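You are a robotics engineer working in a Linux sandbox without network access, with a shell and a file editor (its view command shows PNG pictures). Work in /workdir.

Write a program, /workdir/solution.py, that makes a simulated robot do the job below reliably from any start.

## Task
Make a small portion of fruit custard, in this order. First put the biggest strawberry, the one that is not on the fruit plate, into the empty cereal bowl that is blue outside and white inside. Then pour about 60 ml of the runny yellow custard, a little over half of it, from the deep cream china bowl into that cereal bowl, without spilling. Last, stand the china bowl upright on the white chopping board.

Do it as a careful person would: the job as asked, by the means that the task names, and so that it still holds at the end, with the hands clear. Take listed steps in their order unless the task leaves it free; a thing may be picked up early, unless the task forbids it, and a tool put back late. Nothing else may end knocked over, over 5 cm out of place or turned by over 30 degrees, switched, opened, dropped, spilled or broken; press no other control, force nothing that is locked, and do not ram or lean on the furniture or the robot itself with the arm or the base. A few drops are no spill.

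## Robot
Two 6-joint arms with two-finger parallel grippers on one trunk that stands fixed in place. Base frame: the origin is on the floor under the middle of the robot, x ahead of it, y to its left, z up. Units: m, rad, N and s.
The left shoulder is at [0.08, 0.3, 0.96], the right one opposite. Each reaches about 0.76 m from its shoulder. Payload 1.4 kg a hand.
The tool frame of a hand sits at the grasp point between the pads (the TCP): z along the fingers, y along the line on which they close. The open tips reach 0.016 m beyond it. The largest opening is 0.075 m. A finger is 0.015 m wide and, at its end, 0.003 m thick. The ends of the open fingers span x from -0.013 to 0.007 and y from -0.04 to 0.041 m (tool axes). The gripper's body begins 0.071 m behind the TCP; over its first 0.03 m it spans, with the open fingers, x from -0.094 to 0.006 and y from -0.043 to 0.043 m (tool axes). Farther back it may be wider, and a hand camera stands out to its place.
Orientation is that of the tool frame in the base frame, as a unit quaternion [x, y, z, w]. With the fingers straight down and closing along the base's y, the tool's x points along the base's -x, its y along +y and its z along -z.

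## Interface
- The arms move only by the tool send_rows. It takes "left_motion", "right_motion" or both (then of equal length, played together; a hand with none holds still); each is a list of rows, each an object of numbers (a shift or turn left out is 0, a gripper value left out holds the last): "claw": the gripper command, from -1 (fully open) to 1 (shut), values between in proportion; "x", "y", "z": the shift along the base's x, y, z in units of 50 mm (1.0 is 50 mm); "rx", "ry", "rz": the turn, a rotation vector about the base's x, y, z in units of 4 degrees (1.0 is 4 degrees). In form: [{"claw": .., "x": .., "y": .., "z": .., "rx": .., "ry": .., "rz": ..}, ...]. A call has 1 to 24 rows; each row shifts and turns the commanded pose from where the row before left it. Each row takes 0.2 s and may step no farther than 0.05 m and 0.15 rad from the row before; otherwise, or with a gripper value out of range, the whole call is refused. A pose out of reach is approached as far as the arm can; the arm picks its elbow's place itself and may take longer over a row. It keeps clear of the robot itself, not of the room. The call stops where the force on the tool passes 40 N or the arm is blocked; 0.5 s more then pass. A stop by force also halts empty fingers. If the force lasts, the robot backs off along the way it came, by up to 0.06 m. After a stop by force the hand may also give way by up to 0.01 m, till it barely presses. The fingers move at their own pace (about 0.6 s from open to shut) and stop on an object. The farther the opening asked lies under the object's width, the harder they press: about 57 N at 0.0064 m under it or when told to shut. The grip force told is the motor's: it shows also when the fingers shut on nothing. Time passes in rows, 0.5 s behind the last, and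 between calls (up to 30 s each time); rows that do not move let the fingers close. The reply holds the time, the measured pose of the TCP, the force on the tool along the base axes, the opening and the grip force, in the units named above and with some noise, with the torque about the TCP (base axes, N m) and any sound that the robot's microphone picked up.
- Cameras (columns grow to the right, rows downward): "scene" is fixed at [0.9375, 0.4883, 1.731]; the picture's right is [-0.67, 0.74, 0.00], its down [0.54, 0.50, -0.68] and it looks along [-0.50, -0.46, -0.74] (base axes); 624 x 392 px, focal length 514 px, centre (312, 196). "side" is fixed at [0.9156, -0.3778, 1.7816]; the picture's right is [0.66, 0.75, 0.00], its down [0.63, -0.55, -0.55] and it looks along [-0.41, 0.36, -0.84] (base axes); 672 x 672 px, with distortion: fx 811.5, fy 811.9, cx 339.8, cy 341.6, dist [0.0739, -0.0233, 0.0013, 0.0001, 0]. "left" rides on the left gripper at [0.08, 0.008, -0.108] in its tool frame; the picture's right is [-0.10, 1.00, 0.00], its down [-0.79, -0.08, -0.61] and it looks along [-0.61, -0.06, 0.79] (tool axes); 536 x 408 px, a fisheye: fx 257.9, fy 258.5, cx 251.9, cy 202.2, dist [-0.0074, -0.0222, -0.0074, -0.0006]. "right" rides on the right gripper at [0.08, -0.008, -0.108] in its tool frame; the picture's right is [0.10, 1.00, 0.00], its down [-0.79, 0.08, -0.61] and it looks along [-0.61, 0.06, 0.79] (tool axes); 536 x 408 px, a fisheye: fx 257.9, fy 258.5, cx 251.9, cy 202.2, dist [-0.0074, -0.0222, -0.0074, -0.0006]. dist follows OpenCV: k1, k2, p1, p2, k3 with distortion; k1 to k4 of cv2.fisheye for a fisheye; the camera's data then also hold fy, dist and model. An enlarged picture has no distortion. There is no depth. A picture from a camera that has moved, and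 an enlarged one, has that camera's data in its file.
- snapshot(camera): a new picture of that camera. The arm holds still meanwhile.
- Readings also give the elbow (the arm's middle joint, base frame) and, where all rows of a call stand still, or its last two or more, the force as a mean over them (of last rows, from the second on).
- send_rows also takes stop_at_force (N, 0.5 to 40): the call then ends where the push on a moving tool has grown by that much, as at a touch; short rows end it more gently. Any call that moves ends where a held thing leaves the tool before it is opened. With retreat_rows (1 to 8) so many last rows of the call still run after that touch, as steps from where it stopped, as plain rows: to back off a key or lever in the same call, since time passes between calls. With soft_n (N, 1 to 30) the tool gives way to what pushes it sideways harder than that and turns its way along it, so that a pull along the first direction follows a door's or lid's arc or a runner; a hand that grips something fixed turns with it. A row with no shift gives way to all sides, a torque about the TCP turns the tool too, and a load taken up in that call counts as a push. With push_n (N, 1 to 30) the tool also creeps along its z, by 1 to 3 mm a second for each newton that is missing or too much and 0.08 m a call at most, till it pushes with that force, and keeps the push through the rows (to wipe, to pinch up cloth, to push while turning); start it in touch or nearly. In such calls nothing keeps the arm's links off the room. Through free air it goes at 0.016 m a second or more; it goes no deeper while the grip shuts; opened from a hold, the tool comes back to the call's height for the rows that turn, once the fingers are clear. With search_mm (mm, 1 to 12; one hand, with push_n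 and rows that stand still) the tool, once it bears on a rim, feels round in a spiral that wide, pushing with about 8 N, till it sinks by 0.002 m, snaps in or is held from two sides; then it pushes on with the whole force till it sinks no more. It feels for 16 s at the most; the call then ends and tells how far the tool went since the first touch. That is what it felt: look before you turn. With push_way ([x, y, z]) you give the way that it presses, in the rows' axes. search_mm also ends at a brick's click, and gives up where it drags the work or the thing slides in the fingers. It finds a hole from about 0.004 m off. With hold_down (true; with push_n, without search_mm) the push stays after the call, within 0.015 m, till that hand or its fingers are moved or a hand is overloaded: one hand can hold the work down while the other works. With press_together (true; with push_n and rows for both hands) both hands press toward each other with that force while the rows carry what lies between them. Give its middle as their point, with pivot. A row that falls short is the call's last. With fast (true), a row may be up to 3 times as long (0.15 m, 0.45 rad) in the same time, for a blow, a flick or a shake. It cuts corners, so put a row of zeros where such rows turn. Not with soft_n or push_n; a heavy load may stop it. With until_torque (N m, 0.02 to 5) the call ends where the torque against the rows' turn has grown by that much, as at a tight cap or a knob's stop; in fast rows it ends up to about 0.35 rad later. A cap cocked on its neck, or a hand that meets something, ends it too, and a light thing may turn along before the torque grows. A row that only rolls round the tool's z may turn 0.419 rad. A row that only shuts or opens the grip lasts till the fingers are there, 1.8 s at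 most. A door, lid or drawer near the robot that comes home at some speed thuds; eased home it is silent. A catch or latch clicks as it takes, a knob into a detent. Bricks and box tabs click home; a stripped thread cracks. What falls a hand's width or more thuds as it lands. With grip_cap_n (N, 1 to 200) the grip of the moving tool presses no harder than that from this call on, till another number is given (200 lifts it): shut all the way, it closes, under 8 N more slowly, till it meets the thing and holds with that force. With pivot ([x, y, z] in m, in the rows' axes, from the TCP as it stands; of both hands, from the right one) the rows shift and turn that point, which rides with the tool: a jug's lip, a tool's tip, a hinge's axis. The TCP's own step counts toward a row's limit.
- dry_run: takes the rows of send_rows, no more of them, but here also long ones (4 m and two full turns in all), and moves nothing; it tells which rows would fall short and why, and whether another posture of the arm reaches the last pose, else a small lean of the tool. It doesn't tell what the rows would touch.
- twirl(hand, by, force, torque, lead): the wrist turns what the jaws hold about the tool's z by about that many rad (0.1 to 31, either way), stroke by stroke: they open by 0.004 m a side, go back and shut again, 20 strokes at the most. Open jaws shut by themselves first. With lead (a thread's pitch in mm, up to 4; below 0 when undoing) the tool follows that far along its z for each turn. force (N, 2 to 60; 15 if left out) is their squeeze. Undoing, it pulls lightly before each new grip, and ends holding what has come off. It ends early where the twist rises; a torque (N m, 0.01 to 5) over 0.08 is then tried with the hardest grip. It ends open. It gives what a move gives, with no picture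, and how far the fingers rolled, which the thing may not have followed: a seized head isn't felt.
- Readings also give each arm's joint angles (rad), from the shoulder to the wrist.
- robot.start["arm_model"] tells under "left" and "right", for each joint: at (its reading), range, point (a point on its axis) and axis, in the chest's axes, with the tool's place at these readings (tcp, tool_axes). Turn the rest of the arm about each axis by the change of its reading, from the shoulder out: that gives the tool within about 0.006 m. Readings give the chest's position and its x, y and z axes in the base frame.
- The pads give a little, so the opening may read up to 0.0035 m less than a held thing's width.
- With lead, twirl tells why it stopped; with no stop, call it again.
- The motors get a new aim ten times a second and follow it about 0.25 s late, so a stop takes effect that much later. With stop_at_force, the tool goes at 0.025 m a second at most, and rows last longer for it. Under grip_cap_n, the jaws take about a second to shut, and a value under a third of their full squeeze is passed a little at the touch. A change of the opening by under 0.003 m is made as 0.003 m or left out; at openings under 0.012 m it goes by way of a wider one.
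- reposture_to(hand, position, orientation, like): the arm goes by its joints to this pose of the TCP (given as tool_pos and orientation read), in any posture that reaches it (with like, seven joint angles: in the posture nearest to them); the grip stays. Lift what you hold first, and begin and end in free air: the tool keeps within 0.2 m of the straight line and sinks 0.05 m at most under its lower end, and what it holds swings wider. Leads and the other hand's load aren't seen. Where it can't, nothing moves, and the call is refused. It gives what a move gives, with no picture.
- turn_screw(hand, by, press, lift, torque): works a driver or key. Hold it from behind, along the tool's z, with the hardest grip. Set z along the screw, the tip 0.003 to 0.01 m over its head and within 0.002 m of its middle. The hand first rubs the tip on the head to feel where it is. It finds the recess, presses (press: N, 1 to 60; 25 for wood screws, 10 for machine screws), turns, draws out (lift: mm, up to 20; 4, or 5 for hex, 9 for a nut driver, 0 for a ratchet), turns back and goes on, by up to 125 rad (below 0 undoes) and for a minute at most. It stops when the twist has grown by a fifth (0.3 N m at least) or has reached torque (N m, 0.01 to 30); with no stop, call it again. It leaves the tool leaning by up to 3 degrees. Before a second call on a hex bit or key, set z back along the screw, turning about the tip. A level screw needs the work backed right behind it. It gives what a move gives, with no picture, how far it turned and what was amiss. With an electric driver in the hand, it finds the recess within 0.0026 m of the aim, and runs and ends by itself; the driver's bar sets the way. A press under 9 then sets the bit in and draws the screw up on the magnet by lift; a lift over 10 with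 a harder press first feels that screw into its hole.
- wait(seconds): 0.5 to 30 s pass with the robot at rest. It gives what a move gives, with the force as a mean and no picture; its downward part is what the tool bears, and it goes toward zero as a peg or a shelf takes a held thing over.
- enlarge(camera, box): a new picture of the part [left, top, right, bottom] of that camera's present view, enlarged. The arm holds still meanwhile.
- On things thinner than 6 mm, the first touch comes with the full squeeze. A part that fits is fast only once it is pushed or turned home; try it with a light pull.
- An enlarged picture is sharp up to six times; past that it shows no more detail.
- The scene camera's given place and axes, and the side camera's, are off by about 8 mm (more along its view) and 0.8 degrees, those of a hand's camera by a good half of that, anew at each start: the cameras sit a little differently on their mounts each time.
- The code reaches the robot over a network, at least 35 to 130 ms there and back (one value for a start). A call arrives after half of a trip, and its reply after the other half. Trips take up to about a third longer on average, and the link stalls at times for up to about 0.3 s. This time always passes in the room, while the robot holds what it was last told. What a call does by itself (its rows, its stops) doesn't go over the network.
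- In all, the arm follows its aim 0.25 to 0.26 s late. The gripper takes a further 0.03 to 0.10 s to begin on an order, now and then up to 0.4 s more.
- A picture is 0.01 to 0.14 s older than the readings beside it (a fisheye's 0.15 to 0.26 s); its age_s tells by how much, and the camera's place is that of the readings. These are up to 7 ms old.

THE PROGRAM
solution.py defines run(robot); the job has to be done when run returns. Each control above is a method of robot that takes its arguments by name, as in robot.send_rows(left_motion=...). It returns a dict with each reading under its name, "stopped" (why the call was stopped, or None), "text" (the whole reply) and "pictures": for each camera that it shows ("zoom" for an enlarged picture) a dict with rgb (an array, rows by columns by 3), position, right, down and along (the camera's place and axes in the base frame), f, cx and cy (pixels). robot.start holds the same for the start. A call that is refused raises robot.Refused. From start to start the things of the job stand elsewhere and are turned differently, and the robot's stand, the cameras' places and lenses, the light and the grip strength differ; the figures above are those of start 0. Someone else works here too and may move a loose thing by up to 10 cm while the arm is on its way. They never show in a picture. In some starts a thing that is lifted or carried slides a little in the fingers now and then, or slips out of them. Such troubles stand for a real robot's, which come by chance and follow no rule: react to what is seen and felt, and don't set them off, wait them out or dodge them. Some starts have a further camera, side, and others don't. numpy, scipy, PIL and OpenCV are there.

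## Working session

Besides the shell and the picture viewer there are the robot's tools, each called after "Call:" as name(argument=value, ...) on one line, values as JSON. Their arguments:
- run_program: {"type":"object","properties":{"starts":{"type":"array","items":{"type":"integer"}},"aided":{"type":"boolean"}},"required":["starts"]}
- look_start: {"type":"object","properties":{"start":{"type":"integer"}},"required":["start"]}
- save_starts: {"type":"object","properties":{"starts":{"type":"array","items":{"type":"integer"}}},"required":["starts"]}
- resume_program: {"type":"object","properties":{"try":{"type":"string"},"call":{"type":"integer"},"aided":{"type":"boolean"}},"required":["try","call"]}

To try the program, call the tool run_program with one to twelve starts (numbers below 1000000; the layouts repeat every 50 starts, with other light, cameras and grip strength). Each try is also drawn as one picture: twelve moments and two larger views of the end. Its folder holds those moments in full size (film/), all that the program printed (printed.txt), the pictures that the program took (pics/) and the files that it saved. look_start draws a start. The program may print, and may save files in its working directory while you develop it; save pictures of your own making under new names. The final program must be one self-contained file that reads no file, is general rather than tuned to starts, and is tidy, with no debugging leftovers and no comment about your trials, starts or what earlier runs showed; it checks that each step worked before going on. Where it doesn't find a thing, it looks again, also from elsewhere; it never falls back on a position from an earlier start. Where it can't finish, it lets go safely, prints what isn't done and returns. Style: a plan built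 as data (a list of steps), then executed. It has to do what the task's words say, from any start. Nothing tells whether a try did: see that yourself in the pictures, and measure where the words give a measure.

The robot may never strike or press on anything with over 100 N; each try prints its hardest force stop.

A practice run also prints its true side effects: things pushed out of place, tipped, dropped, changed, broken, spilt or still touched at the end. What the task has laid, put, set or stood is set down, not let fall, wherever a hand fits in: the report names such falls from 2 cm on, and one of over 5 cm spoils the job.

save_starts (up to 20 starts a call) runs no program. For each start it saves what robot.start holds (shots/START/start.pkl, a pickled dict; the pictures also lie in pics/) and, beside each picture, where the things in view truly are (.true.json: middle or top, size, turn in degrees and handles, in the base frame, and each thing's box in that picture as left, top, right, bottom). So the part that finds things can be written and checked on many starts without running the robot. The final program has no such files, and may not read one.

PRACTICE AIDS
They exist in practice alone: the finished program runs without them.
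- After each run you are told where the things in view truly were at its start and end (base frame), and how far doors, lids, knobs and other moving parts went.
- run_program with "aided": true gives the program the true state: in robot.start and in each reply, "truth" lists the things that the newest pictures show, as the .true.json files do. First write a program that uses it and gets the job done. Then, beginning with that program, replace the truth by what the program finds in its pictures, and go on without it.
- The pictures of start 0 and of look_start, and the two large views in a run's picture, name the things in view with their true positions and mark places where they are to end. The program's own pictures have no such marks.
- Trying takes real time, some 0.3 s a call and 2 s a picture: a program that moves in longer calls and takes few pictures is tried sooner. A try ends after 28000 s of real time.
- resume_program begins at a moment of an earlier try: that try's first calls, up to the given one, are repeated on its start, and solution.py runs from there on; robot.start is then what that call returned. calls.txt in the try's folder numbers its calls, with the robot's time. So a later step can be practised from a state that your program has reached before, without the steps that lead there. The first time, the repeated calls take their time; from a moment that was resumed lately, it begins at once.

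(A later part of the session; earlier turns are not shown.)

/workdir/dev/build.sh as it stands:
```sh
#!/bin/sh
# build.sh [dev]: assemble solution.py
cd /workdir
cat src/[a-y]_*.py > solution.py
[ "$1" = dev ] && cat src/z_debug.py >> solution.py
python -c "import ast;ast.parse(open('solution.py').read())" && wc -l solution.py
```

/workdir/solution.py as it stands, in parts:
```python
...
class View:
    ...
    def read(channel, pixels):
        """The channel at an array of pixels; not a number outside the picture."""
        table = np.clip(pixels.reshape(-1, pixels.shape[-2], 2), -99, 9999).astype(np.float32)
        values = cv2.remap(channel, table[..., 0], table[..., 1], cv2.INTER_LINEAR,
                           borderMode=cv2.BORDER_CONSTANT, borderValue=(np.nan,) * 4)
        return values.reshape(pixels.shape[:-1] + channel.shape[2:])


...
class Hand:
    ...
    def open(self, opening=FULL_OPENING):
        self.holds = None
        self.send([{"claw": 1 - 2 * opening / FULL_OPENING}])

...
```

```bash
cd /workdir && sed -n 1,330p src/e_job.py
```

```text
# ---------------------------------------------------------------- the job

BERRY, CEREAL_BOWL, CHINA_BOWL, BOARD = "strawberry", "cereal bowl", "china bowl", "chopping board"
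FINDERS = {BERRY: find_berry, CEREAL_BOWL: find_cereal, CHINA_BOWL: find_china, BOARD: find_board}
HEIGHTS = {BERRY: BERRY_Z, CEREAL_BOWL: CEREAL_Z, CHINA_BOWL: CHINA_Z, BOARD: BOARD_Z}
SHAPES = {BERRY: BERRY_LUMP, CEREAL_BOWL: CEREAL, CHINA_BOWL: CHINA}
GOOD_WIDTHS = {BERRY: (0.024, 0.044), CEREAL_BOWL: (0.002, 0.016), CHINA_BOWL: (0.004, 0.014)}
EMPTY_WIDTH = 0.002
RIM_GRIP_N = 60.0
MOST_REGRIPS = 3

# Where a hand looks for what the fixed cameras do not show: ahead, and to its own side.
SEARCH_PLACES = [(0.55, 0.0), (0.55, 0.27), (0.42, 0.15)]

# At TYPICAL_TILT the china bowl keeps TYPICAL_ML; more tilt lets out ML_PER_TILT.
TYPICAL_TILT, TYPICAL_ML = 36 * DEG, 60.0
ML_PER_TILT = 3.5 / DEG
MOST_TILT = 56 * DEG
DREGS_ML = 10.0
AFTERFLOW_ML = 3.0
FIRST_DOUBT_ML = 7.5
NEAR_ENOUGH_ML = 4.5


def on_level(view, place, height):
    """Where the line of sight to place is at that height."""
    return view.position + (place - view.position) * (height - view.position[2]) / (place[2] - view.position[2])


class Job:
    """What is known about the kitchen, and the actions and checks that the plan is made of."""

    def __init__(self, robot):
        self.robot = robot
        readings = dict(robot.start)
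        self.left, self.right = (Hand(robot, side, readings) for side in ("left", "right"))
        self.hand = self.right
        self.camera_shifts = {name: np.zeros(3) for name in robot.start["pictures"] if name not in ("left", "right")}
        self.seen = {}
        self.watched = None
        self.taken_from = None
        self.cereal_home = None
        self.slid_to = None
        self.grip = None
        self.last_width = None
        self.loose = False
        self.regrips = 0
        self.pour = None
        self.tilt = 0.0
        self.filling = None
        self.custard = FILLING_ML

    # Looking about

    def fixed_views(self):
        views = []
        for name, shift in self.camera_shifts.items():
            views.append(View(self.robot.snapshot(camera=name)["pictures"][name]))
            views[-1].position += shift
        return views

    def outlooks(self):
        """Ever more thorough looks: as things are, with the free hands out of the way, and through those hands."""
        yield self.fixed_views()
        free = [hand for hand in (self.left, self.right) if not hand.holds]
        self.watched = None
        for hand in free:
            hand.withdraw(aside=0.7)
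        yield self.fixed_views()
        for hand in free:
            for ahead, aside in SEARCH_PLACES:
                hand.swing(viewing_posture(hand, np.array([ahead, aside * hand.outward, COUNTER_Z])))
                view = hand.look()
                hand.withdraw()
                yield [view]

    def find(self, name, view, near=None):
        return find_china(view, near, self.custard) if name == CHINA_BOWL else FINDERS[name](view, near)

    def standing(self, name, view, place):
        """Where a thing that the view shows at place is, given that it stands on the counter or on the board."""
        place = on_level(view, place, HEIGHTS[name])
        if name != BOARD and BOARD in self.seen and board_margin(self.seen[BOARD], place) > 0:
            return on_level(view, place, HEIGHTS[name] + BOARD_Z - COUNTER_Z)
        return place

    def note(self, name, views):
        """Note where the views show a thing, if they do."""
        near = self.seen[BOARD].place if name == BOARD and BOARD in self.seen else None
        finds = [seen._replace(place=self.standing(name, view, seen.place))
                 for view in views if (seen := self.find(name, view, near))]
        if finds:
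            best = max(finds, key=lambda seen: seen.support)
            agreeing = [seen.place for seen in finds if flat_distance(seen.place, best.place) < 0.05]
            self.seen[name] = best._replace(place=at_height(np.mean(agreeing, axis=0), best.place[2]))
        return bool(finds)

    def locate(self, *names):
        for views in self.outlooks():
            names = [name for name in names if not self.note(name, views)]
            if not names:
                return
        raise Trouble(f"the {names[0]} is nowhere to be seen")

    def align(self, views, name):
        """Shift the fixed cameras, and these views of theirs, so that they show a thing where a hand measured it."""
        known = self.seen[name].place
        for shift, view in zip(self.camera_shifts.values(), views):
            seen = self.find(name, view, known)
            if seen and flat_distance(shown := on_level(view, seen.place, known[2]), known) < 0.065:
                shift += known - shown
                view.position += known - shown
                self.cereal_home = self.cereal_home + (known - shown) / len(views)

    def align_cameras(self):
        self.hand.withdraw()
        self.align(self.fixed_views(), CEREAL_BOWL)

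    def obstacles(self, *names):
        return [board_obstacle(self.seen[name]) if name == BOARD else bowl_obstacle(SHAPES[name], self.seen[name].place)
                for name in names]

    def look_at(self, hand, name):
        """Measure a thing against a hand; gives how far it is, by place or tilt, from what was thought."""
        before = self.seen[name].place
        seen = self.find(name, hand.look(), before)
        if seen is None or (place := hand.level_by(seen, before[2])) is None:
            return None
        self.seen[name] = Seen(place, UP, seen.support)
        return max(flat_distance(place, before), 0.2 * angle_between(seen.axis, UP))

    def other_bowls_moved(self, name):
        """Note anew where the bowls beside this thing stand; gives whether one of them has been moved."""
        views = self.fixed_views()
        if name == BERRY:
            self.align(views, BERRY)
        places = {bowl: self.seen[bowl].place for bowl in (CEREAL_BOWL, CHINA_BOWL) if bowl != name}
        for bowl in places:
            self.note(bowl, views)
        return any(flat_distance(self.seen[bowl].place, place) > 0.03 for bowl, place in places.items())

    def watch(self, place, distance):
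        if self.watched is None or flat_distance(place, self.watched) > 0.035:
            self.left.rise()
            self.left.shut(10)
            self.left.swing(viewing_posture(self.left, place, distance))
            self.watched = place

    def watch_cereal(self):
        """A close view of the cereal bowl from the left hand, with the bowl as that view shows it."""
        for distance in (0.30, 0.32, 0.28, 0.34):
            self.watch(self.seen[CEREAL_BOWL].place, distance)
            if self.look_at(self.left, CEREAL_BOWL) is None:
                self.locate(CEREAL_BOWL)
            elif flat_distance(self.seen[CEREAL_BOWL].place, self.watched) <= 0.035:
                place = self.seen[CEREAL_BOWL].place
                view = self.left.look_closely(place + circle(16) * 0.09)
                cereal = fit_cereal(view, Seen(place, UP, 0), (0.005, 0.003, 0.002, 0.001))
                if cereal.support > 0.55:
                    return view, cereal
            self.watched = None
        raise Trouble("the left hand gets no view of the cereal bowl")

    def survey(self):
        self.locate(BOARD, BERRY, CEREAL_BOWL, CHINA_BOWL)
        self.cereal_home = self.seen[CEREAL_BOWL].place

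    def has_seen_all(self):
        return len(self.seen) == len(FINDERS)

    # Taking and letting go

    def rough_pose(self, name, plan):
        """The pose to head for while a thing's place is in doubt; what seems out of reach may well be nearer."""
        place = self.seen[name].place
        for _ in range(3):
            with suppress(OutOfReach):
                return plan(place)
            place = place - 0.015 * heading(self.hand.arm.bearing(place))
        return plan(place)

    def close_in(self, name, plan, waypoints):
        """Bring the working hand to the pose that plan gives for a thing, looking again from each waypoint."""
        hand, stage = self.hand, 0
        position, axes = self.rough_pose(name, plan)
        hand.rise()
        hand.travel(waypoints(position)[0], axes)
        for _ in range(8):
            hand.settle(waypoints(position)[stage], axes, tolerance=0.004)
            moved = self.look_at(hand, name)
            if moved is None or moved > (0.012 if stage else 0.02) or self.other_bowls_moved(name):
                if stage:
                    hand.glide(waypoints(position)[0])
                elif moved is None:
                    hand.glide(over(hand, hand.position, 0.015, back=4))
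                    if self.look_at(hand, name) is None:
                        self.locate(name)
                stage = 0
                position, axes = self.rough_pose(name, plan)
                hand.travel(waypoints(position)[0], axes)
                continue
            position, axes = plan(self.seen[name].place)
            stage += 1
            if stage == len(waypoints(position)):
                hand.settle(waypoints(position)[-1], axes, tolerance=0.003)
                hand.come_down(position, axes)
                return position, axes
        raise Trouble(f"the {name} does not stay where it is seen")

    def still_holds(self, name):
        if self.hand.holds == name and self.hand.reading("width") < EMPTY_WIDTH:
            self.hand.release()
        return self.hand.holds == name

    def must_hold(self, name):
        if not self.still_holds(name):
            raise Trouble(f"the {name} is not in the fingers")

    def take_hold(self, name):
        self.taken_from = self.seen[name].place
        low, high = GOOD_WIDTHS[name]
        if name == BERRY:
            self.hand.shut_softly(widest=high)
        else:
            self.hand.shut(RIM_GRIP_N)
        self.hand.holds = name
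        if not low < self.hand.reading("width") < high:
            self.let_go()
            raise Trouble(f"the fingers get no good hold of the {name}")

    def pinch_rim(self, name, pinches, neighbours, slide=np.zeros_like):
        hand = self.hand
        hand.open(RIM_OPENING)
        self.close_in(name, lambda rim: rim_grip_pose(hand, rim, pinches, self.obstacles(*neighbours), slide(rim)),
                      lambda at: [over(hand, at, *hover) for hover in RIM_HOVERS])
        self.take_hold(name)

    def let_go(self):
        hand = self.hand
        position, axes = hand.position, hand.axes
        hand.release()
        hand.settle(over(hand, position, 0.04), axes, step=0.006, tolerance=0.008)
        hand.glide(over(hand, position, 0.085))

    def put_back(self):
        """Put whatever is held back where it was taken from."""
        hand = self.hand
        if self.still_holds(CHINA_BOWL):
            self.put_china_back()
        elif self.still_holds(BERRY):
            position, axes = self.berry_grip(self.taken_from)
            hand.rise()
            hand.travel(position + UP * BERRY_HOVER, axes)
            hand.come_down(position, axes)
        if hand.holds:
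            self.let_go()

    # The cereal bowl's place

    def slide_cereal(self, slide, neighbours):
        """Slide the cereal bowl over the counter by its rim; slide gives the shift for the place where it stands."""
        from_left, from_right = flat_distance(SHOULDERS, self.seen[CEREAL_BOWL].place)
        hand = self.left if from_right > max(from_left, PINCH_REACH) else self.right
        if hand is self.left:
            self.right.withdraw()
        self.hand, self.watched = hand, None
        self.left.withdraw()
        try:
            self.pinch_rim(CEREAL_BOWL, cereal_pinches(hand), neighbours, slide)
            shift = slide(self.taken_from)
            goal, self.slid_to = hand.position + shift, self.taken_from + shift
            self.seen[CEREAL_BOWL] = Seen(self.slid_to, UP, 1.0)
            for _ in range(3):
                if (goal - hand.position) @ unit(shift) > 0.003:
                    hand.glide(at_height(goal, hand.position[2]), step=0.004)
        finally:
            self.put_back()
            hand.withdraw()
            self.hand = self.right
        self.align(self.fixed_views(), CEREAL_BOWL)

    def draw_cereal_nearer(self):
        """Where the cereal bowl stands at the end of the right arm's reach, draw it a little nearer."""
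        def nearer(rim):
            beyond = flat_distance(rim, SHOULDERS[1]) - EASY_REACH
            return -np.clip(SMALL_DRAW, beyond - 0.02, max(beyond + 0.025, 0)) * heading(self.right.arm.bearing(rim))

        place = self.seen[CEREAL_BOWL].place
        already_drawn = self.slid_to is not None and flat_distance(place, self.slid_to) < 0.03
        if not already_drawn and flat_distance(place, SHOULDERS[1]) > EASY_REACH:
            self.put_back()
            self.slide_cereal(nearer, (BERRY, CHINA_BOWL, BOARD))

    def cereal_is_in_place(self):
        """Whether the cereal bowl, if the robot has moved it at all, stands near where it was found."""
        if self.slid_to is None:
            return True
        self.locate(CEREAL_BOWL)
        return flat_distance(self.seen[CEREAL_BOWL].place, self.cereal_home) < MOST_ASTRAY

    def slide_cereal_back(self):
        def homeward(rim):
            return unit(self.cereal_home - rim) * max(flat_distance(rim, self.cereal_home) - 0.025, 0)

        if not self.cereal_is_in_place():
            self.slide_cereal(homeward, (CHINA_BOWL, BOARD))

    # The strawberry

    def berry_grip(self, place):
        return berry_grip_pose(self.hand, place, self.obstacles(CEREAL_BOWL, CHINA_BOWL))

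    def take_berry(self):
        if self.still_holds(BERRY):
            return
        hand = self.hand
        if self.taken_from is not None:
            hand.withdraw()
            self.locate(BERRY, CEREAL_BOWL, CHINA_BOWL)
        hand.open()
        position, _ = self.close_in(BERRY, self.berry_grip, lambda at: [at + UP * BERRY_HOVER, at + UP * 0.04])
        self.take_hold(BERRY)
        hand.glide(position + UP * BERRY_HOVER, step=0.012)
        self.must_hold(BERRY)

    def lay_berry(self):
        hand = self.hand
```

```bash
cd /workdir && sed -n 331,640p src/e_job.py
```

```text
        def plan(place):
            return berry_release_pose(hand, place, self.obstacles(CEREAL_BOWL, CHINA_BOWL))

        def waypoints(at):
            return [over(hand, at, CEREAL_Z + 0.065 - at[2])]

        position, axes = self.close_in(CEREAL_BOWL, plan, waypoints)
        self.must_hold(BERRY)
        hand.open(min(hand.reading("width") + 0.014, BERRY_OPENING + 0.004))
        hand.glide(position + UP * 0.012)
        hand.glide(waypoints(position)[0], axes, step=0.012)

    def berry_is_in(self):
        if self.still_holds(BERRY):
            return False
        self.hand.withdraw()
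        return berry_in(*self.watch_cereal())

    # Carrying the china bowl

    def held_china(self):
        return Seen(self.hand.position + self.hand.axes @ self.grip.place, self.hand.axes @ self.grip.axis, 1.0)

    def has_slid(self):
        """The fingers close a little whenever the china bowl's wall slides between them."""
        self.must_hold(CHINA_BOWL)
        return abs(self.hand.reading("width") - self.last_width) > 0.00025

    def grip_is_firm(self):
        """Whether the pads still lie well below the china bowl's rim, and about as they were set."""
        return (self.last_width > 0.0049 and self.grip.place @ self.grip.axis > 0.003
                and angle_between(self.grip.axis, china_pinch(self.hand).axis) < 14 * DEG)

    def take_china(self):
        hand = self.hand
        if not self.still_holds(CHINA_BOWL):
            hand.withdraw()
            self.locate(CHINA_BOWL)
            self.pinch_rim(CHINA_BOWL, [china_pinch(hand)], (CEREAL_BOWL, BOARD))
            self.grip, self.tilt, self.loose = china_pinch(hand), 0.0, False
            self.last_width = hand.reading("width")
            self.lift_china()
        self.raise_china()

    def lift_china(self):
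        """Lift the bowl off bit by bit, which keeps the soft joints from dragging it as they take up its weight."""
        hand = self.hand
        position, axes = hand.position, hand.axes
        for _ in range(10):
            hand.glide(at_height(position, hand.position[2] + 0.012), axes, step=0.004)
            self.must_hold(CHINA_BOWL)
            if abs(hand.reading("width") - self.last_width) > 0.0012:
                break
            if hand.position[2] > position[2] + 0.012:
                return
        hand.touch_down(position[2])
        self.let_go()
        raise Trouble("the grip on the china bowl gives way")

    def raise_china(self):
        """Bring the held bowl up to the height at which it passes over the other things."""
        hand, missing = self.hand, CARRY_Z - self.held_china().place[2]
        if missing > 0.012:
            hand.settle(aloft(hand, hand.position, missing), hand.axes, tolerance=0.005)
        self.must_hold(CHINA_BOWL)

    def carry_china(self, rims, worth):
        """Carry the china bowl to above the best of these places; gives the pose in which it stands there."""
        hand = self.hand
        position, axes = standing_pose(hand, self.grip, rims, worth, self.obstacles(CEREAL_BOWL, BOARD))
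        self.raise_china()
        hand.settle(aloft(hand, position, CARRY_Z - rims[0, 2]), axes, step=0.014, turn=0.04, tolerance=0.008)
        self.must_hold(CHINA_BOWL)
        return position, axes

    def set_china_down(self, position, axes):
        hand, rim_height = self.hand, (position + axes @ self.grip.place)[2]
        hand.glide(aloft(hand, position, 0.04), axes, step=0.008)
        hand.settle(position + UP * LANDING, axes, step=0.005, tolerance=0.004)
        hand.touch_down(position[2])
        self.seen[CHINA_BOWL] = Seen(at_height(self.held_china().place, rim_height), UP, 1.0)
        self.let_go()

    def put_china_back(self):
        self.level_china()
        self.set_china_down(*self.carry_china(self.taken_from[None], np.zeros(1)))

    def put_loose_china_back(self):
        """A bowl that has slid far in the fingers is put down, to be taken anew."""
        if self.loose and self.still_holds(CHINA_BOWL):
            self.regrips += 1
            self.put_china_back()

    # The custard

    def watch_china(self):
        """A close view of the held china bowl from the left hand, with the bowl as that view shows it."""
        place = self.held_china().place
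        view = self.left.look_closely(place + circle(16) * 0.085)
        china = self.find(CHINA_BOWL, view, place)
        if china is None:
            raise Trouble("the left hand does not see the china bowl")
        return view, china

    def aim(self):
        """Bring the upright china bowl to its pouring place, by what the left hand sees of both bowls."""
        hand = self.hand
        self.watch_cereal()
        for _ in range(6):
            cereal = self.seen[CEREAL_BOWL].place
            try:
                self.pour = pour_plan(hand, self.grip, cereal)
            except OutOfReach:
                self.loose = True
                raise
            hand.settle(*pouring(hand, self.grip, self.pour, 0.0), step=0.012, turn=0.04, tolerance=0.003)
            self.must_hold(CHINA_BOWL)
            self.watch_cereal()
            held, china = self.held_china(), self.watch_china()[1]
            miss = china.place - held.place - (self.seen[CEREAL_BOWL].place - cereal)
            offset = at_height(held.place - china.place, 0)
            self.left.shift = self.left.shift + offset
            self.seen[CEREAL_BOWL] = Seen(self.seen[CEREAL_BOWL].place + offset, UP, 1.0)
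            self.grip = hand.grip_on(china._replace(place=china.place + offset))
            self.last_width = hand.reading("width")
            self.loose = self.regrips < MOST_REGRIPS and not self.grip_is_firm()
            if self.loose or np.linalg.norm(miss) < 0.006 and angle_between(china.axis, UP) < 3 * DEG:
                return
        raise Trouble("the china bowl does not get over the cereal bowl")

    def tip(self, tilt, pace):
        """Tilt the china bowl about its lip by pace (rad) in a row, making up piece by piece for the arm's lag."""
        hand = self.hand
        for end in np.linspace(self.tilt, tilt, int(abs(tilt - self.tilt) / (5 * pace)) + 2)[1:]:
            if end > self.tilt and self.has_slid():
                return
            tilts = np.linspace(self.tilt, end, int(abs(end - self.tilt) / pace) + 2)
            positions, axes = pouring(hand, self.grip, self.pour, tilts)
            self.tilt = end
            hand.follow(positions + np.outer(np.linspace(0, 0.7, len(tilts)), positions[0] - hand.position), axes)

    def level_china(self):
        if self.tilt:
            self.tip(0.0, 2.5 * DEG)

    def gauge(self):
        """Read how much the upright china bowl holds, once the custard lies still."""
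        readings = []
        while len(readings) < 2 or abs(readings[-1] - readings[-2]) > 2:
            self.hand.wait(1.5)
            view, china = self.watch_china()
            readings.append(custard_in(view, CHINA, china, UP))
            if readings[-1] is None or len(readings) > 5:
                raise Trouble("the custard's level cannot be read")
        self.custard = np.mean(readings[-2:])
        self.filling = self.filling or self.custard

    def poured(self):
        return self.filling - self.custard if self.filling else 0.0

    def pour_once(self, tilt):
        """Tilt the china bowl that far till it stops running, and bring it upright again.

        Gives the tilt that was reached, or None where the bowl slid in the fingers.
        """
        hand = self.hand
        self.tip(20 * DEG, 2 * DEG)
        self.tip(tilt, 0.8 * DEG)
        if not self.has_slid():
            hand.glide(*pouring(hand, self.grip, self.pour, tilt), step=0.003, turn=0.8 * DEG)
        for _ in range(3):
            if not self.has_slid():
                hand.wait(0.7)
        reached = angle_between(self.held_china().axis, UP)
        self.tip(max(self.tilt - 12 * DEG, 0), 2.5 * DEG)
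        hand.wait(1.5)
        self.level_china()
        return None if self.has_slid() else reached

    def pour_portion(self):
        """Pour a little less than is missing and read the level, till it is near enough."""
        self.level_china()
        tilt = None
        for _ in range(8):
            self.aim()
            if self.loose:
                raise Trouble("the china bowl has slid too far in the fingers")
            self.gauge()
            if self.poured() > PORTION_ML - NEAR_ENOUGH_ML:
                return
            if self.filling < PORTION_ML + DREGS_ML:
                raise Trouble("the china bowl holds too little custard")
            if tilt is None:
                tilt = TYPICAL_TILT + (TYPICAL_ML - self.custard - FIRST_DOUBT_ML) / ML_PER_TILT
            helping = PORTION_ML - self.poured() - AFTERFLOW_ML
            tilt = self.pour_once(min(tilt + helping / ML_PER_TILT, MOST_TILT))
        raise Trouble("the custard does not run out")

    def portion_is_in(self):
        if self.poured() <= PORTION_ML - NEAR_ENOUGH_ML:
            return False
        view, cereal = self.watch_cereal()
        return custard_in(view, CEREAL, cereal, cereal.axis) is not None

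    # The china bowl's last place

    def carry_china_to_board(self):
        """Carry the china bowl to above the board, and make sure that the board is still under it."""
        self.locate(BOARD)
        for _ in range(3):
            board = self.seen[BOARD]
            pose = self.carry_china(*places_on(board))
            self.note(BOARD, self.fixed_views())
            if flat_distance(self.seen[BOARD].place, board.place) < BOARD_DOUBT:
                self.seen[BOARD] = board
                return pose
        raise Trouble("the chopping board does not stay where it is seen")

    def stand_china(self):
        """Stand the china bowl on the board; where that is out of reach, the left hand takes over on the counter."""
        if self.hand is self.right and self.still_holds(CHINA_BOWL):
            self.level_china()
            self.left.withdraw(aside=0.5)
            try:
                return self.set_china_down(*self.carry_china_to_board())
            except OutOfReach:
                places = places_between(self.taken_from, self.seen[BOARD], self.seen[CEREAL_BOWL].place)
                self.set_china_down(*self.carry_china(*places))
        if not self.still_holds(CHINA_BOWL):
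            self.hand.withdraw(aside=0.5)
            self.locate(BOARD, CHINA_BOWL)
            self.hand = self.left if flat_distance(self.seen[CHINA_BOWL].place, SHOULDERS[0]) < 0.67 else self.right
            self.take_china()
        self.set_china_down(*self.carry_china_to_board())

    def china_is_on_board(self):
        if self.still_holds(CHINA_BOWL):
            return False
        self.hand.withdraw(aside=0.5)
        for views in self.outlooks():
            margins = [board_margin(board, on_level(view, china.place, BOARD_Z + CHINA.height)) for view in views
                       if (china := self.find(CHINA_BOWL, view, self.seen[CHINA_BOWL].place))
                       and (board := find_board(view, self.seen[BOARD].place))]
            if margins:
                return np.mean(margins) > GOOD_MARGIN - 0.01
        return False

    # Ending

    def clear_hands(self):
        self.put_back()
        for hand in (self.right, self.left):
            hand.withdraw()

    def hands_are_clear(self):
        return all(not hand.holds and np.abs(hand.posture - hand.rest).max() < 0.25 for hand in (self.left, self.right))


# ---------------------------------------------------------------- the plan

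Step = namedtuple("Step", "aim actions check tries")
PLAN = [
    Step("find the things", [Job.survey], Job.has_seen_all, tries=2),
    Step("put the strawberry into the cereal bowl",
         [Job.draw_cereal_nearer, Job.take_berry, Job.lay_berry, Job.align_cameras], Job.berry_is_in, tries=5),
    Step("pour 60 ml of custard into the cereal bowl",
         [Job.put_loose_china_back, Job.draw_cereal_nearer, Job.take_china, Job.pour_portion],
         Job.portion_is_in, tries=10),
    Step("stand the china bowl on the chopping board", [Job.stand_china], Job.china_is_on_board, tries=6),
    Step("leave the cereal bowl in its place", [Job.slide_cereal_back], Job.cereal_is_in_place, tries=3),
]
ENDING = Step("clear the hands", [Job.clear_hands], Job.hands_are_clear, tries=3)


@contextmanager
def reporting_trouble(step):
    """Whatever goes wrong in a step, the plan goes on to its next try, and in the end to letting go safely."""
    try:
        yield
    except Exception as trouble:
        print(f"Trouble while trying to {step.aim}: {trouble}.")


def carry_out(job, step):
    """Do a step till its check holds or its tries are used up."""
    for _ in range(step.tries):
        with reporting_trouble(step):
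            for action in step.actions:
                action(job)
        with reporting_trouble(step):
            if step.check(job):
                return True
    return False


def run(robot):
    job = Job(robot)
    undone = list(PLAN)
    while undone and carry_out(job, undone[0]):
        undone.pop(0)
    if not carry_out(job, ENDING):
        undone.append(ENDING)
    for step in undone:
        print(f"Not done: {step.aim}.")
    if not undone:
        print(f"Done, with about {job.poured():.0f} ml of custard poured.")
```

```bash
cd /workdir
ls runs/076_start27675 runs/076_start27675/film; cat runs/076_start27675/printed.txt; head -70 runs/076_start27675/calls.txt | cut -c1-200; cat dev/sum.sh
```

```text
runs/076_start27675:
calls.txt
film
film.png
log.txt
pics
printed.txt
rec.pkl
solution.py

runs/076_start27675/film:
00_0s.png
01_15s.png
02_35s.png
03_47s.png
04_67s.png
05_83s.png
06_102s.png
07_127s.png
08_159s.png
09_200s.png
10_233s.png
11_241s.png
Done, with about 60 ml of custard poured.
1 0.2 s snapshot
2 0.2 s snapshot
3 5.9 s send_rows
4 7.2 s send_rows
5 8.2 s send_rows
6 10.2 s send_rows
7 13.9 s send_rows
8 14.7 s send_rows
9 14.7 s snapshot
10 15.3 s snapshot
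11 15.3 s snapshot
12 18.4 s send_rows
13 18.5 s snapshot
14 18.6 s snapshot
15 18.6 s snapshot
16 21.4 s send_rows
17 22.1 s send_rows
18 24.3 s send_rows
19 25.7 s send_rows
20 28.2 s send_rows
21 29.4 s send_rows
22 30.4 s send_rows
23 32.5 s send_rows
24 33.5 s send_rows
25 34.6 s send_rows
26 38.4 s send_rows
27 38.5 s snapshot
28 38.5 s snapshot
29 39.4 s send_rows
30 39.4 s snapshot
31 39.5 s snapshot
32 42.6 s send_rows
33 46.4 s send_rows
34 47.1 s send_rows
35 47.2 s snapshot
36 47.3 s snapshot
37 47.3 s snapshot
38 51.9 s send_rows
39 52.6 s send_rows
40 52.7 s snapshot
41 52.8 s snapshot
42 52.8 s snapshot
43 56.0 s send_rows
44 57.7 s send_rows
45 61.5 s send_rows
46 63.7 s send_rows
47 66.5 s send_rows
48 67.2 s send_rows
49 67.3 s snapshot
50 67.4 s snapshot
51 67.5 s snapshot
52 70.2 s send_rows
53 73.6 s send_rows
54 74.4 s send_rows
55 75.3 s send_rows
56 76.1 s send_rows
57 78.2 s send_rows
58 79.0 s send_rows
59 83.2 s send_rows
60 83.2 s snapshot
61 83.3 s snapshot
62 84.1 s send_rows
63 89.7 s send_rows
64 94.3 s send_rows
65 94.3 s snapshot
66 94.5 s enlarge
67 95.3 s send_rows
68 95.3 s snapshot
69 95.4 s snapshot
70 98.0 s send_rows
#!/bin/sh
# sum.sh RUN : short summary of logs
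for d in /workdir/runs/$1*; do echo "== $(basename $d)"; grep -E "WIDTH|MOVED|CUSTARD|  X |  ! |touch_down|HELD UP|Traceback|Error|result False" $d/log.txt | grep -v "WIDTH.*0.0[0-9]* -> 0.0[1-4]\|WIDTH.* 0.0[1-4][0-9]* -> 0.00" | sed 's/(calls [0-9-]*)//;s/  */ /g' | cut -c1-${2:-130}; done
```

View /workdir/runs/076_start27675/film.png

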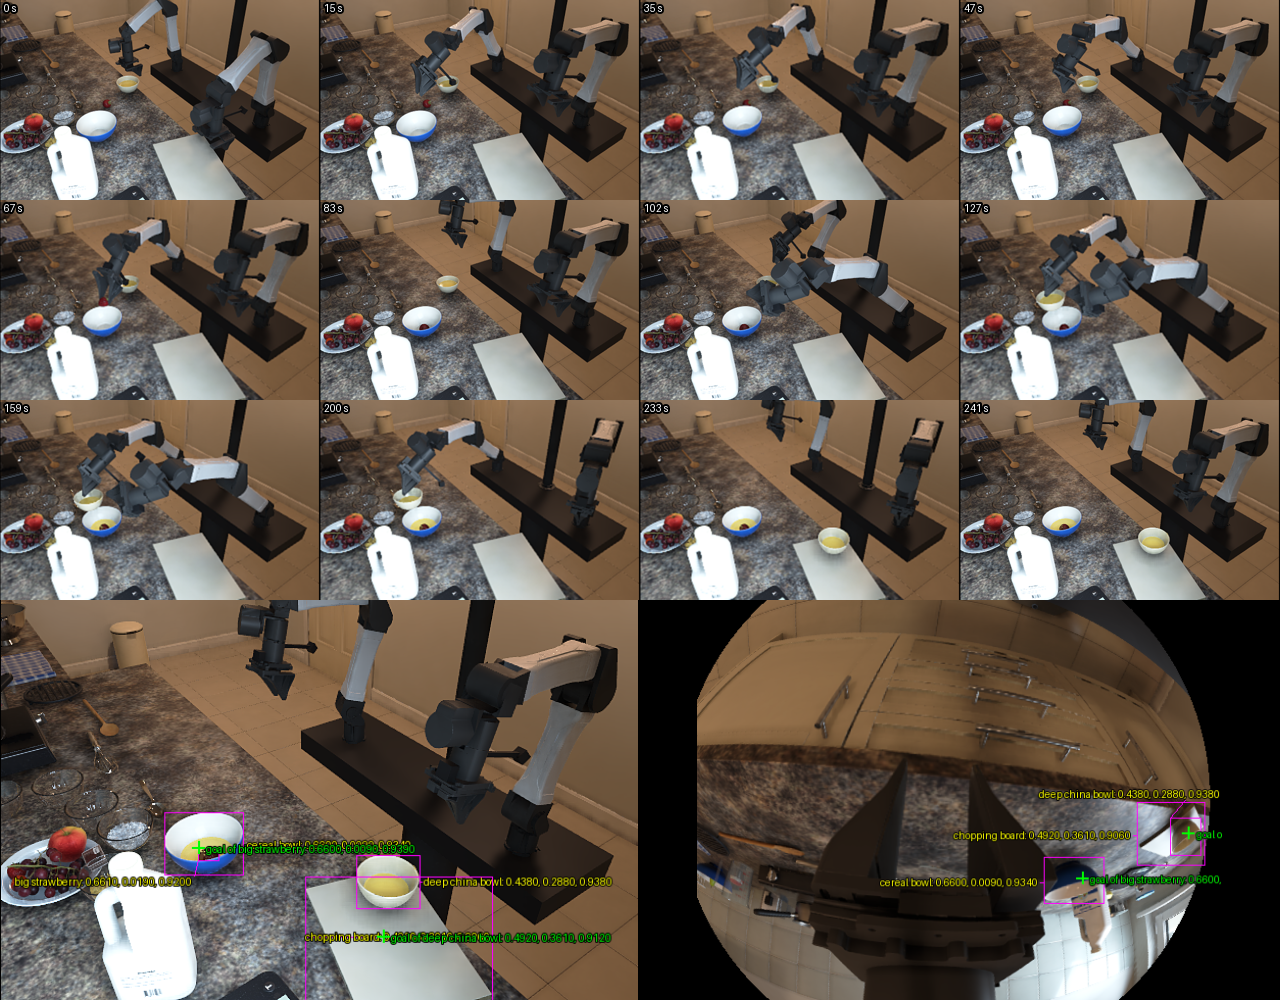

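```bash
cd /workdir && sh dev/sum.sh 076_start27675 160; ls runs/076_start27675/pics | tail -30
```

```text
== 076_start27675
 133.5 gauge CUSTARD 107.6 POURED 0.0
 164.2 gauge CUSTARD 57.6 POURED 49.9
 195.6 gauge CUSTARD 47.7 POURED 59.8
 219.8 touch_down z-h 21 18 6 -1 -1 -0 -0
179_zoom.json
179_zoom.png
181_zoom.json
181_zoom.png
183_zoom.json
183_zoom.png
184_left.json
184_left.png
185_zoom.json
185_zoom.png
188_scene.json
188_scene.png
189_side.json
189_side.png
193_scene.json
193_scene.png
194_side.json
194_side.png
211_scene.json
211_scene.png
212_side.json
212_side.png
213_scene.json
213_scene.png
214_side.json
214_side.png
215_scene.json
215_scene.png
216_side.json
216_side.png
```

View /workdir/runs/076_start27675/pics/185_zoom.png

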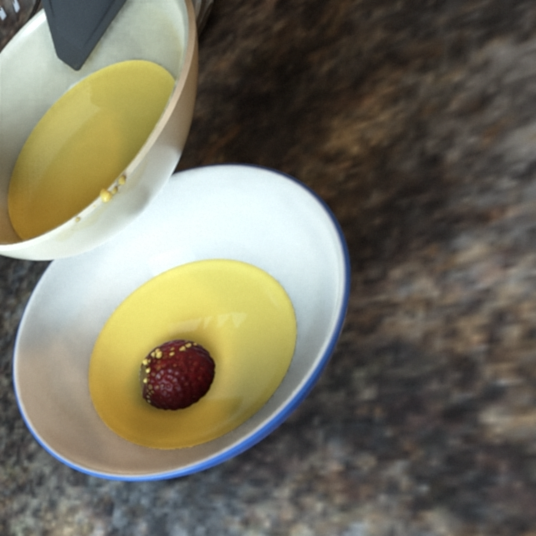

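```bash
cd /workdir && cp -r src dev/src_ctx13_a && sh dev/build.sh && awk 'length>120' solution.py | wc -l && wc -l solution.py && python3 - <<'EOF'
import ast, re, collections
src=open('solution.py').read()
tree=ast.parse(src)
defs=[]
for n in ast.walk(tree):
    if isinstance(n,(ast.FunctionDef,ast.ClassDef)): defs.append(n.name)
for n in tree.body:
    if isinstance(n,ast.Assign):
        for t in n.targets:
            for m in ast.walk(t):
                if isinstance(m,ast.Name): defs.append(m.id)
    if isinstance(n,(ast.Import,ast.ImportFrom)):
        for a in n.names: defs.append((a.asname or a.name).split('.')[0])
words=collections.Counter(re.findall(r'[A-Za-z_][A-Za-z_0-9]*',src))
print('used once:',[d for d in set(defs) if words[d]<2])
# attributes stored but never loaded
st=set();ld=set()
for n in ast.walk(tree):
    if isinstance(n,ast.Attribute):
        (st if isinstance(n.ctx,ast.Store) else ld).add(n.attr)
print('attrs never read:',st-ld)
# unused locals / params
for f in ast.walk(tree):
    if isinstance(f,ast.FunctionDef):
        s=set();l=set()
        for n in ast.walk(f):
            if isinstance(n,ast.Name): (s if isinstance(n.ctx,ast.Store) else l).add(n.id)
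        s|={a.arg for a in f.args.args}
        u=s-l-{'_','self'}
        if u: print(f.name,u)
print(re.findall(r'open\(.*|pickle|truth|debug|TODO',src))
EOF
grep -n "#" solution.py | grep -v -- "------" | cut -c1-170
```

```text
1619 solution.py
0
1619 solution.py
used once: []
attrs never read: set()
align {'shift'}
['open(self, opening=FULL_OPENING):', 'open(min(self.reading("width") + 0.03, FULL_OPENING))', 'open(RIM_OPENING)', 'open()', 'open(min(hand.reading("width") + 0.014, BERRY_OPENING + 0.004))']
25:# Heights of the counter, the board's top, the strawberry's middle and the two rims.
134:# A thing as seen. For a bowl: the middle of its rim and its axis. For the board: the middle of its top
135:# and the way of its long side. support tells how well the picture bears it out.
426:    # The outline also takes in the thin red edge that the leaves cut off from the core.
526:        # A margin on every joint, and a wide one before the elbow stretches out.
806:# A thing to keep clear of. gap gives how far points are from it; what spills at a knock gets a wide berth.
908:# How to pour: the point under the lip, the bowl's yaw, and the way of the lip in the bowl's frame.
997:# Where a hand looks for what the fixed cameras do not show: ahead, and to its own side.
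1000:# At TYPICAL_TILT the china bowl keeps TYPICAL_ML; more tilt lets out ML_PER_TILT.
1038:    # Looking about
1156:    # Taking and letting go
1243:    # The cereal bowl's place
1293:    # The strawberry
1332:    # Carrying the china bowl
1407:    # The custard
1518:    # The china bowl's last place
1561:    # Ending
```

```bash
cd /workdir && cp solution.py dev/solution_final_v2.py && python3 - <<'EOF'
import os,re,collections,random
used=[int(re.search(r'start(\d+)',d).group(1)) for d in os.listdir('runs') if 'start' in d]
c=collections.Counter(s%50 for s in set(used))
print(sorted(c.items(),key=lambda t:t[1]))
random.seed(1313)
lay=[l for l in range(40) if l!=32]
lay.sort(key=lambda l:(c[l],random.random()))
print([random.randrange(100,20000)*50+l for l in lay[:12]])
print([random.randrange(100,20000)*50+l for l in lay[12:24]])
EOF
```

```text
[(21, 3), (23, 3), (35, 3), (3, 4), (18, 4), (4, 4), (5, 4), (34, 4), (12, 4), (16, 4), (17, 4), (20, 4), (28, 4), (14, 4), (36, 4), (33, 4), (38, 4), (0, 5), (1, 5), (10, 5), (37, 5), (29, 5), (7, 5), (27, 5), (13, 5), (31, 5), (30, 5), (6, 6), (8, 6), (9, 6), (15, 6), (22, 6), (24, 6), (39, 6), (11, 7), (19, 7), (25, 7), (26, 8), (2, 9)]
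[709773, 556221, 557785, 118436, 53668, 735566, 656805, 753333, 772167, 411412, 923088, 913334]
[870703, 452578, 32614, 505820, 629604, 901060, 634479, 750280, 81231, 382563, 365000, 954987]
```

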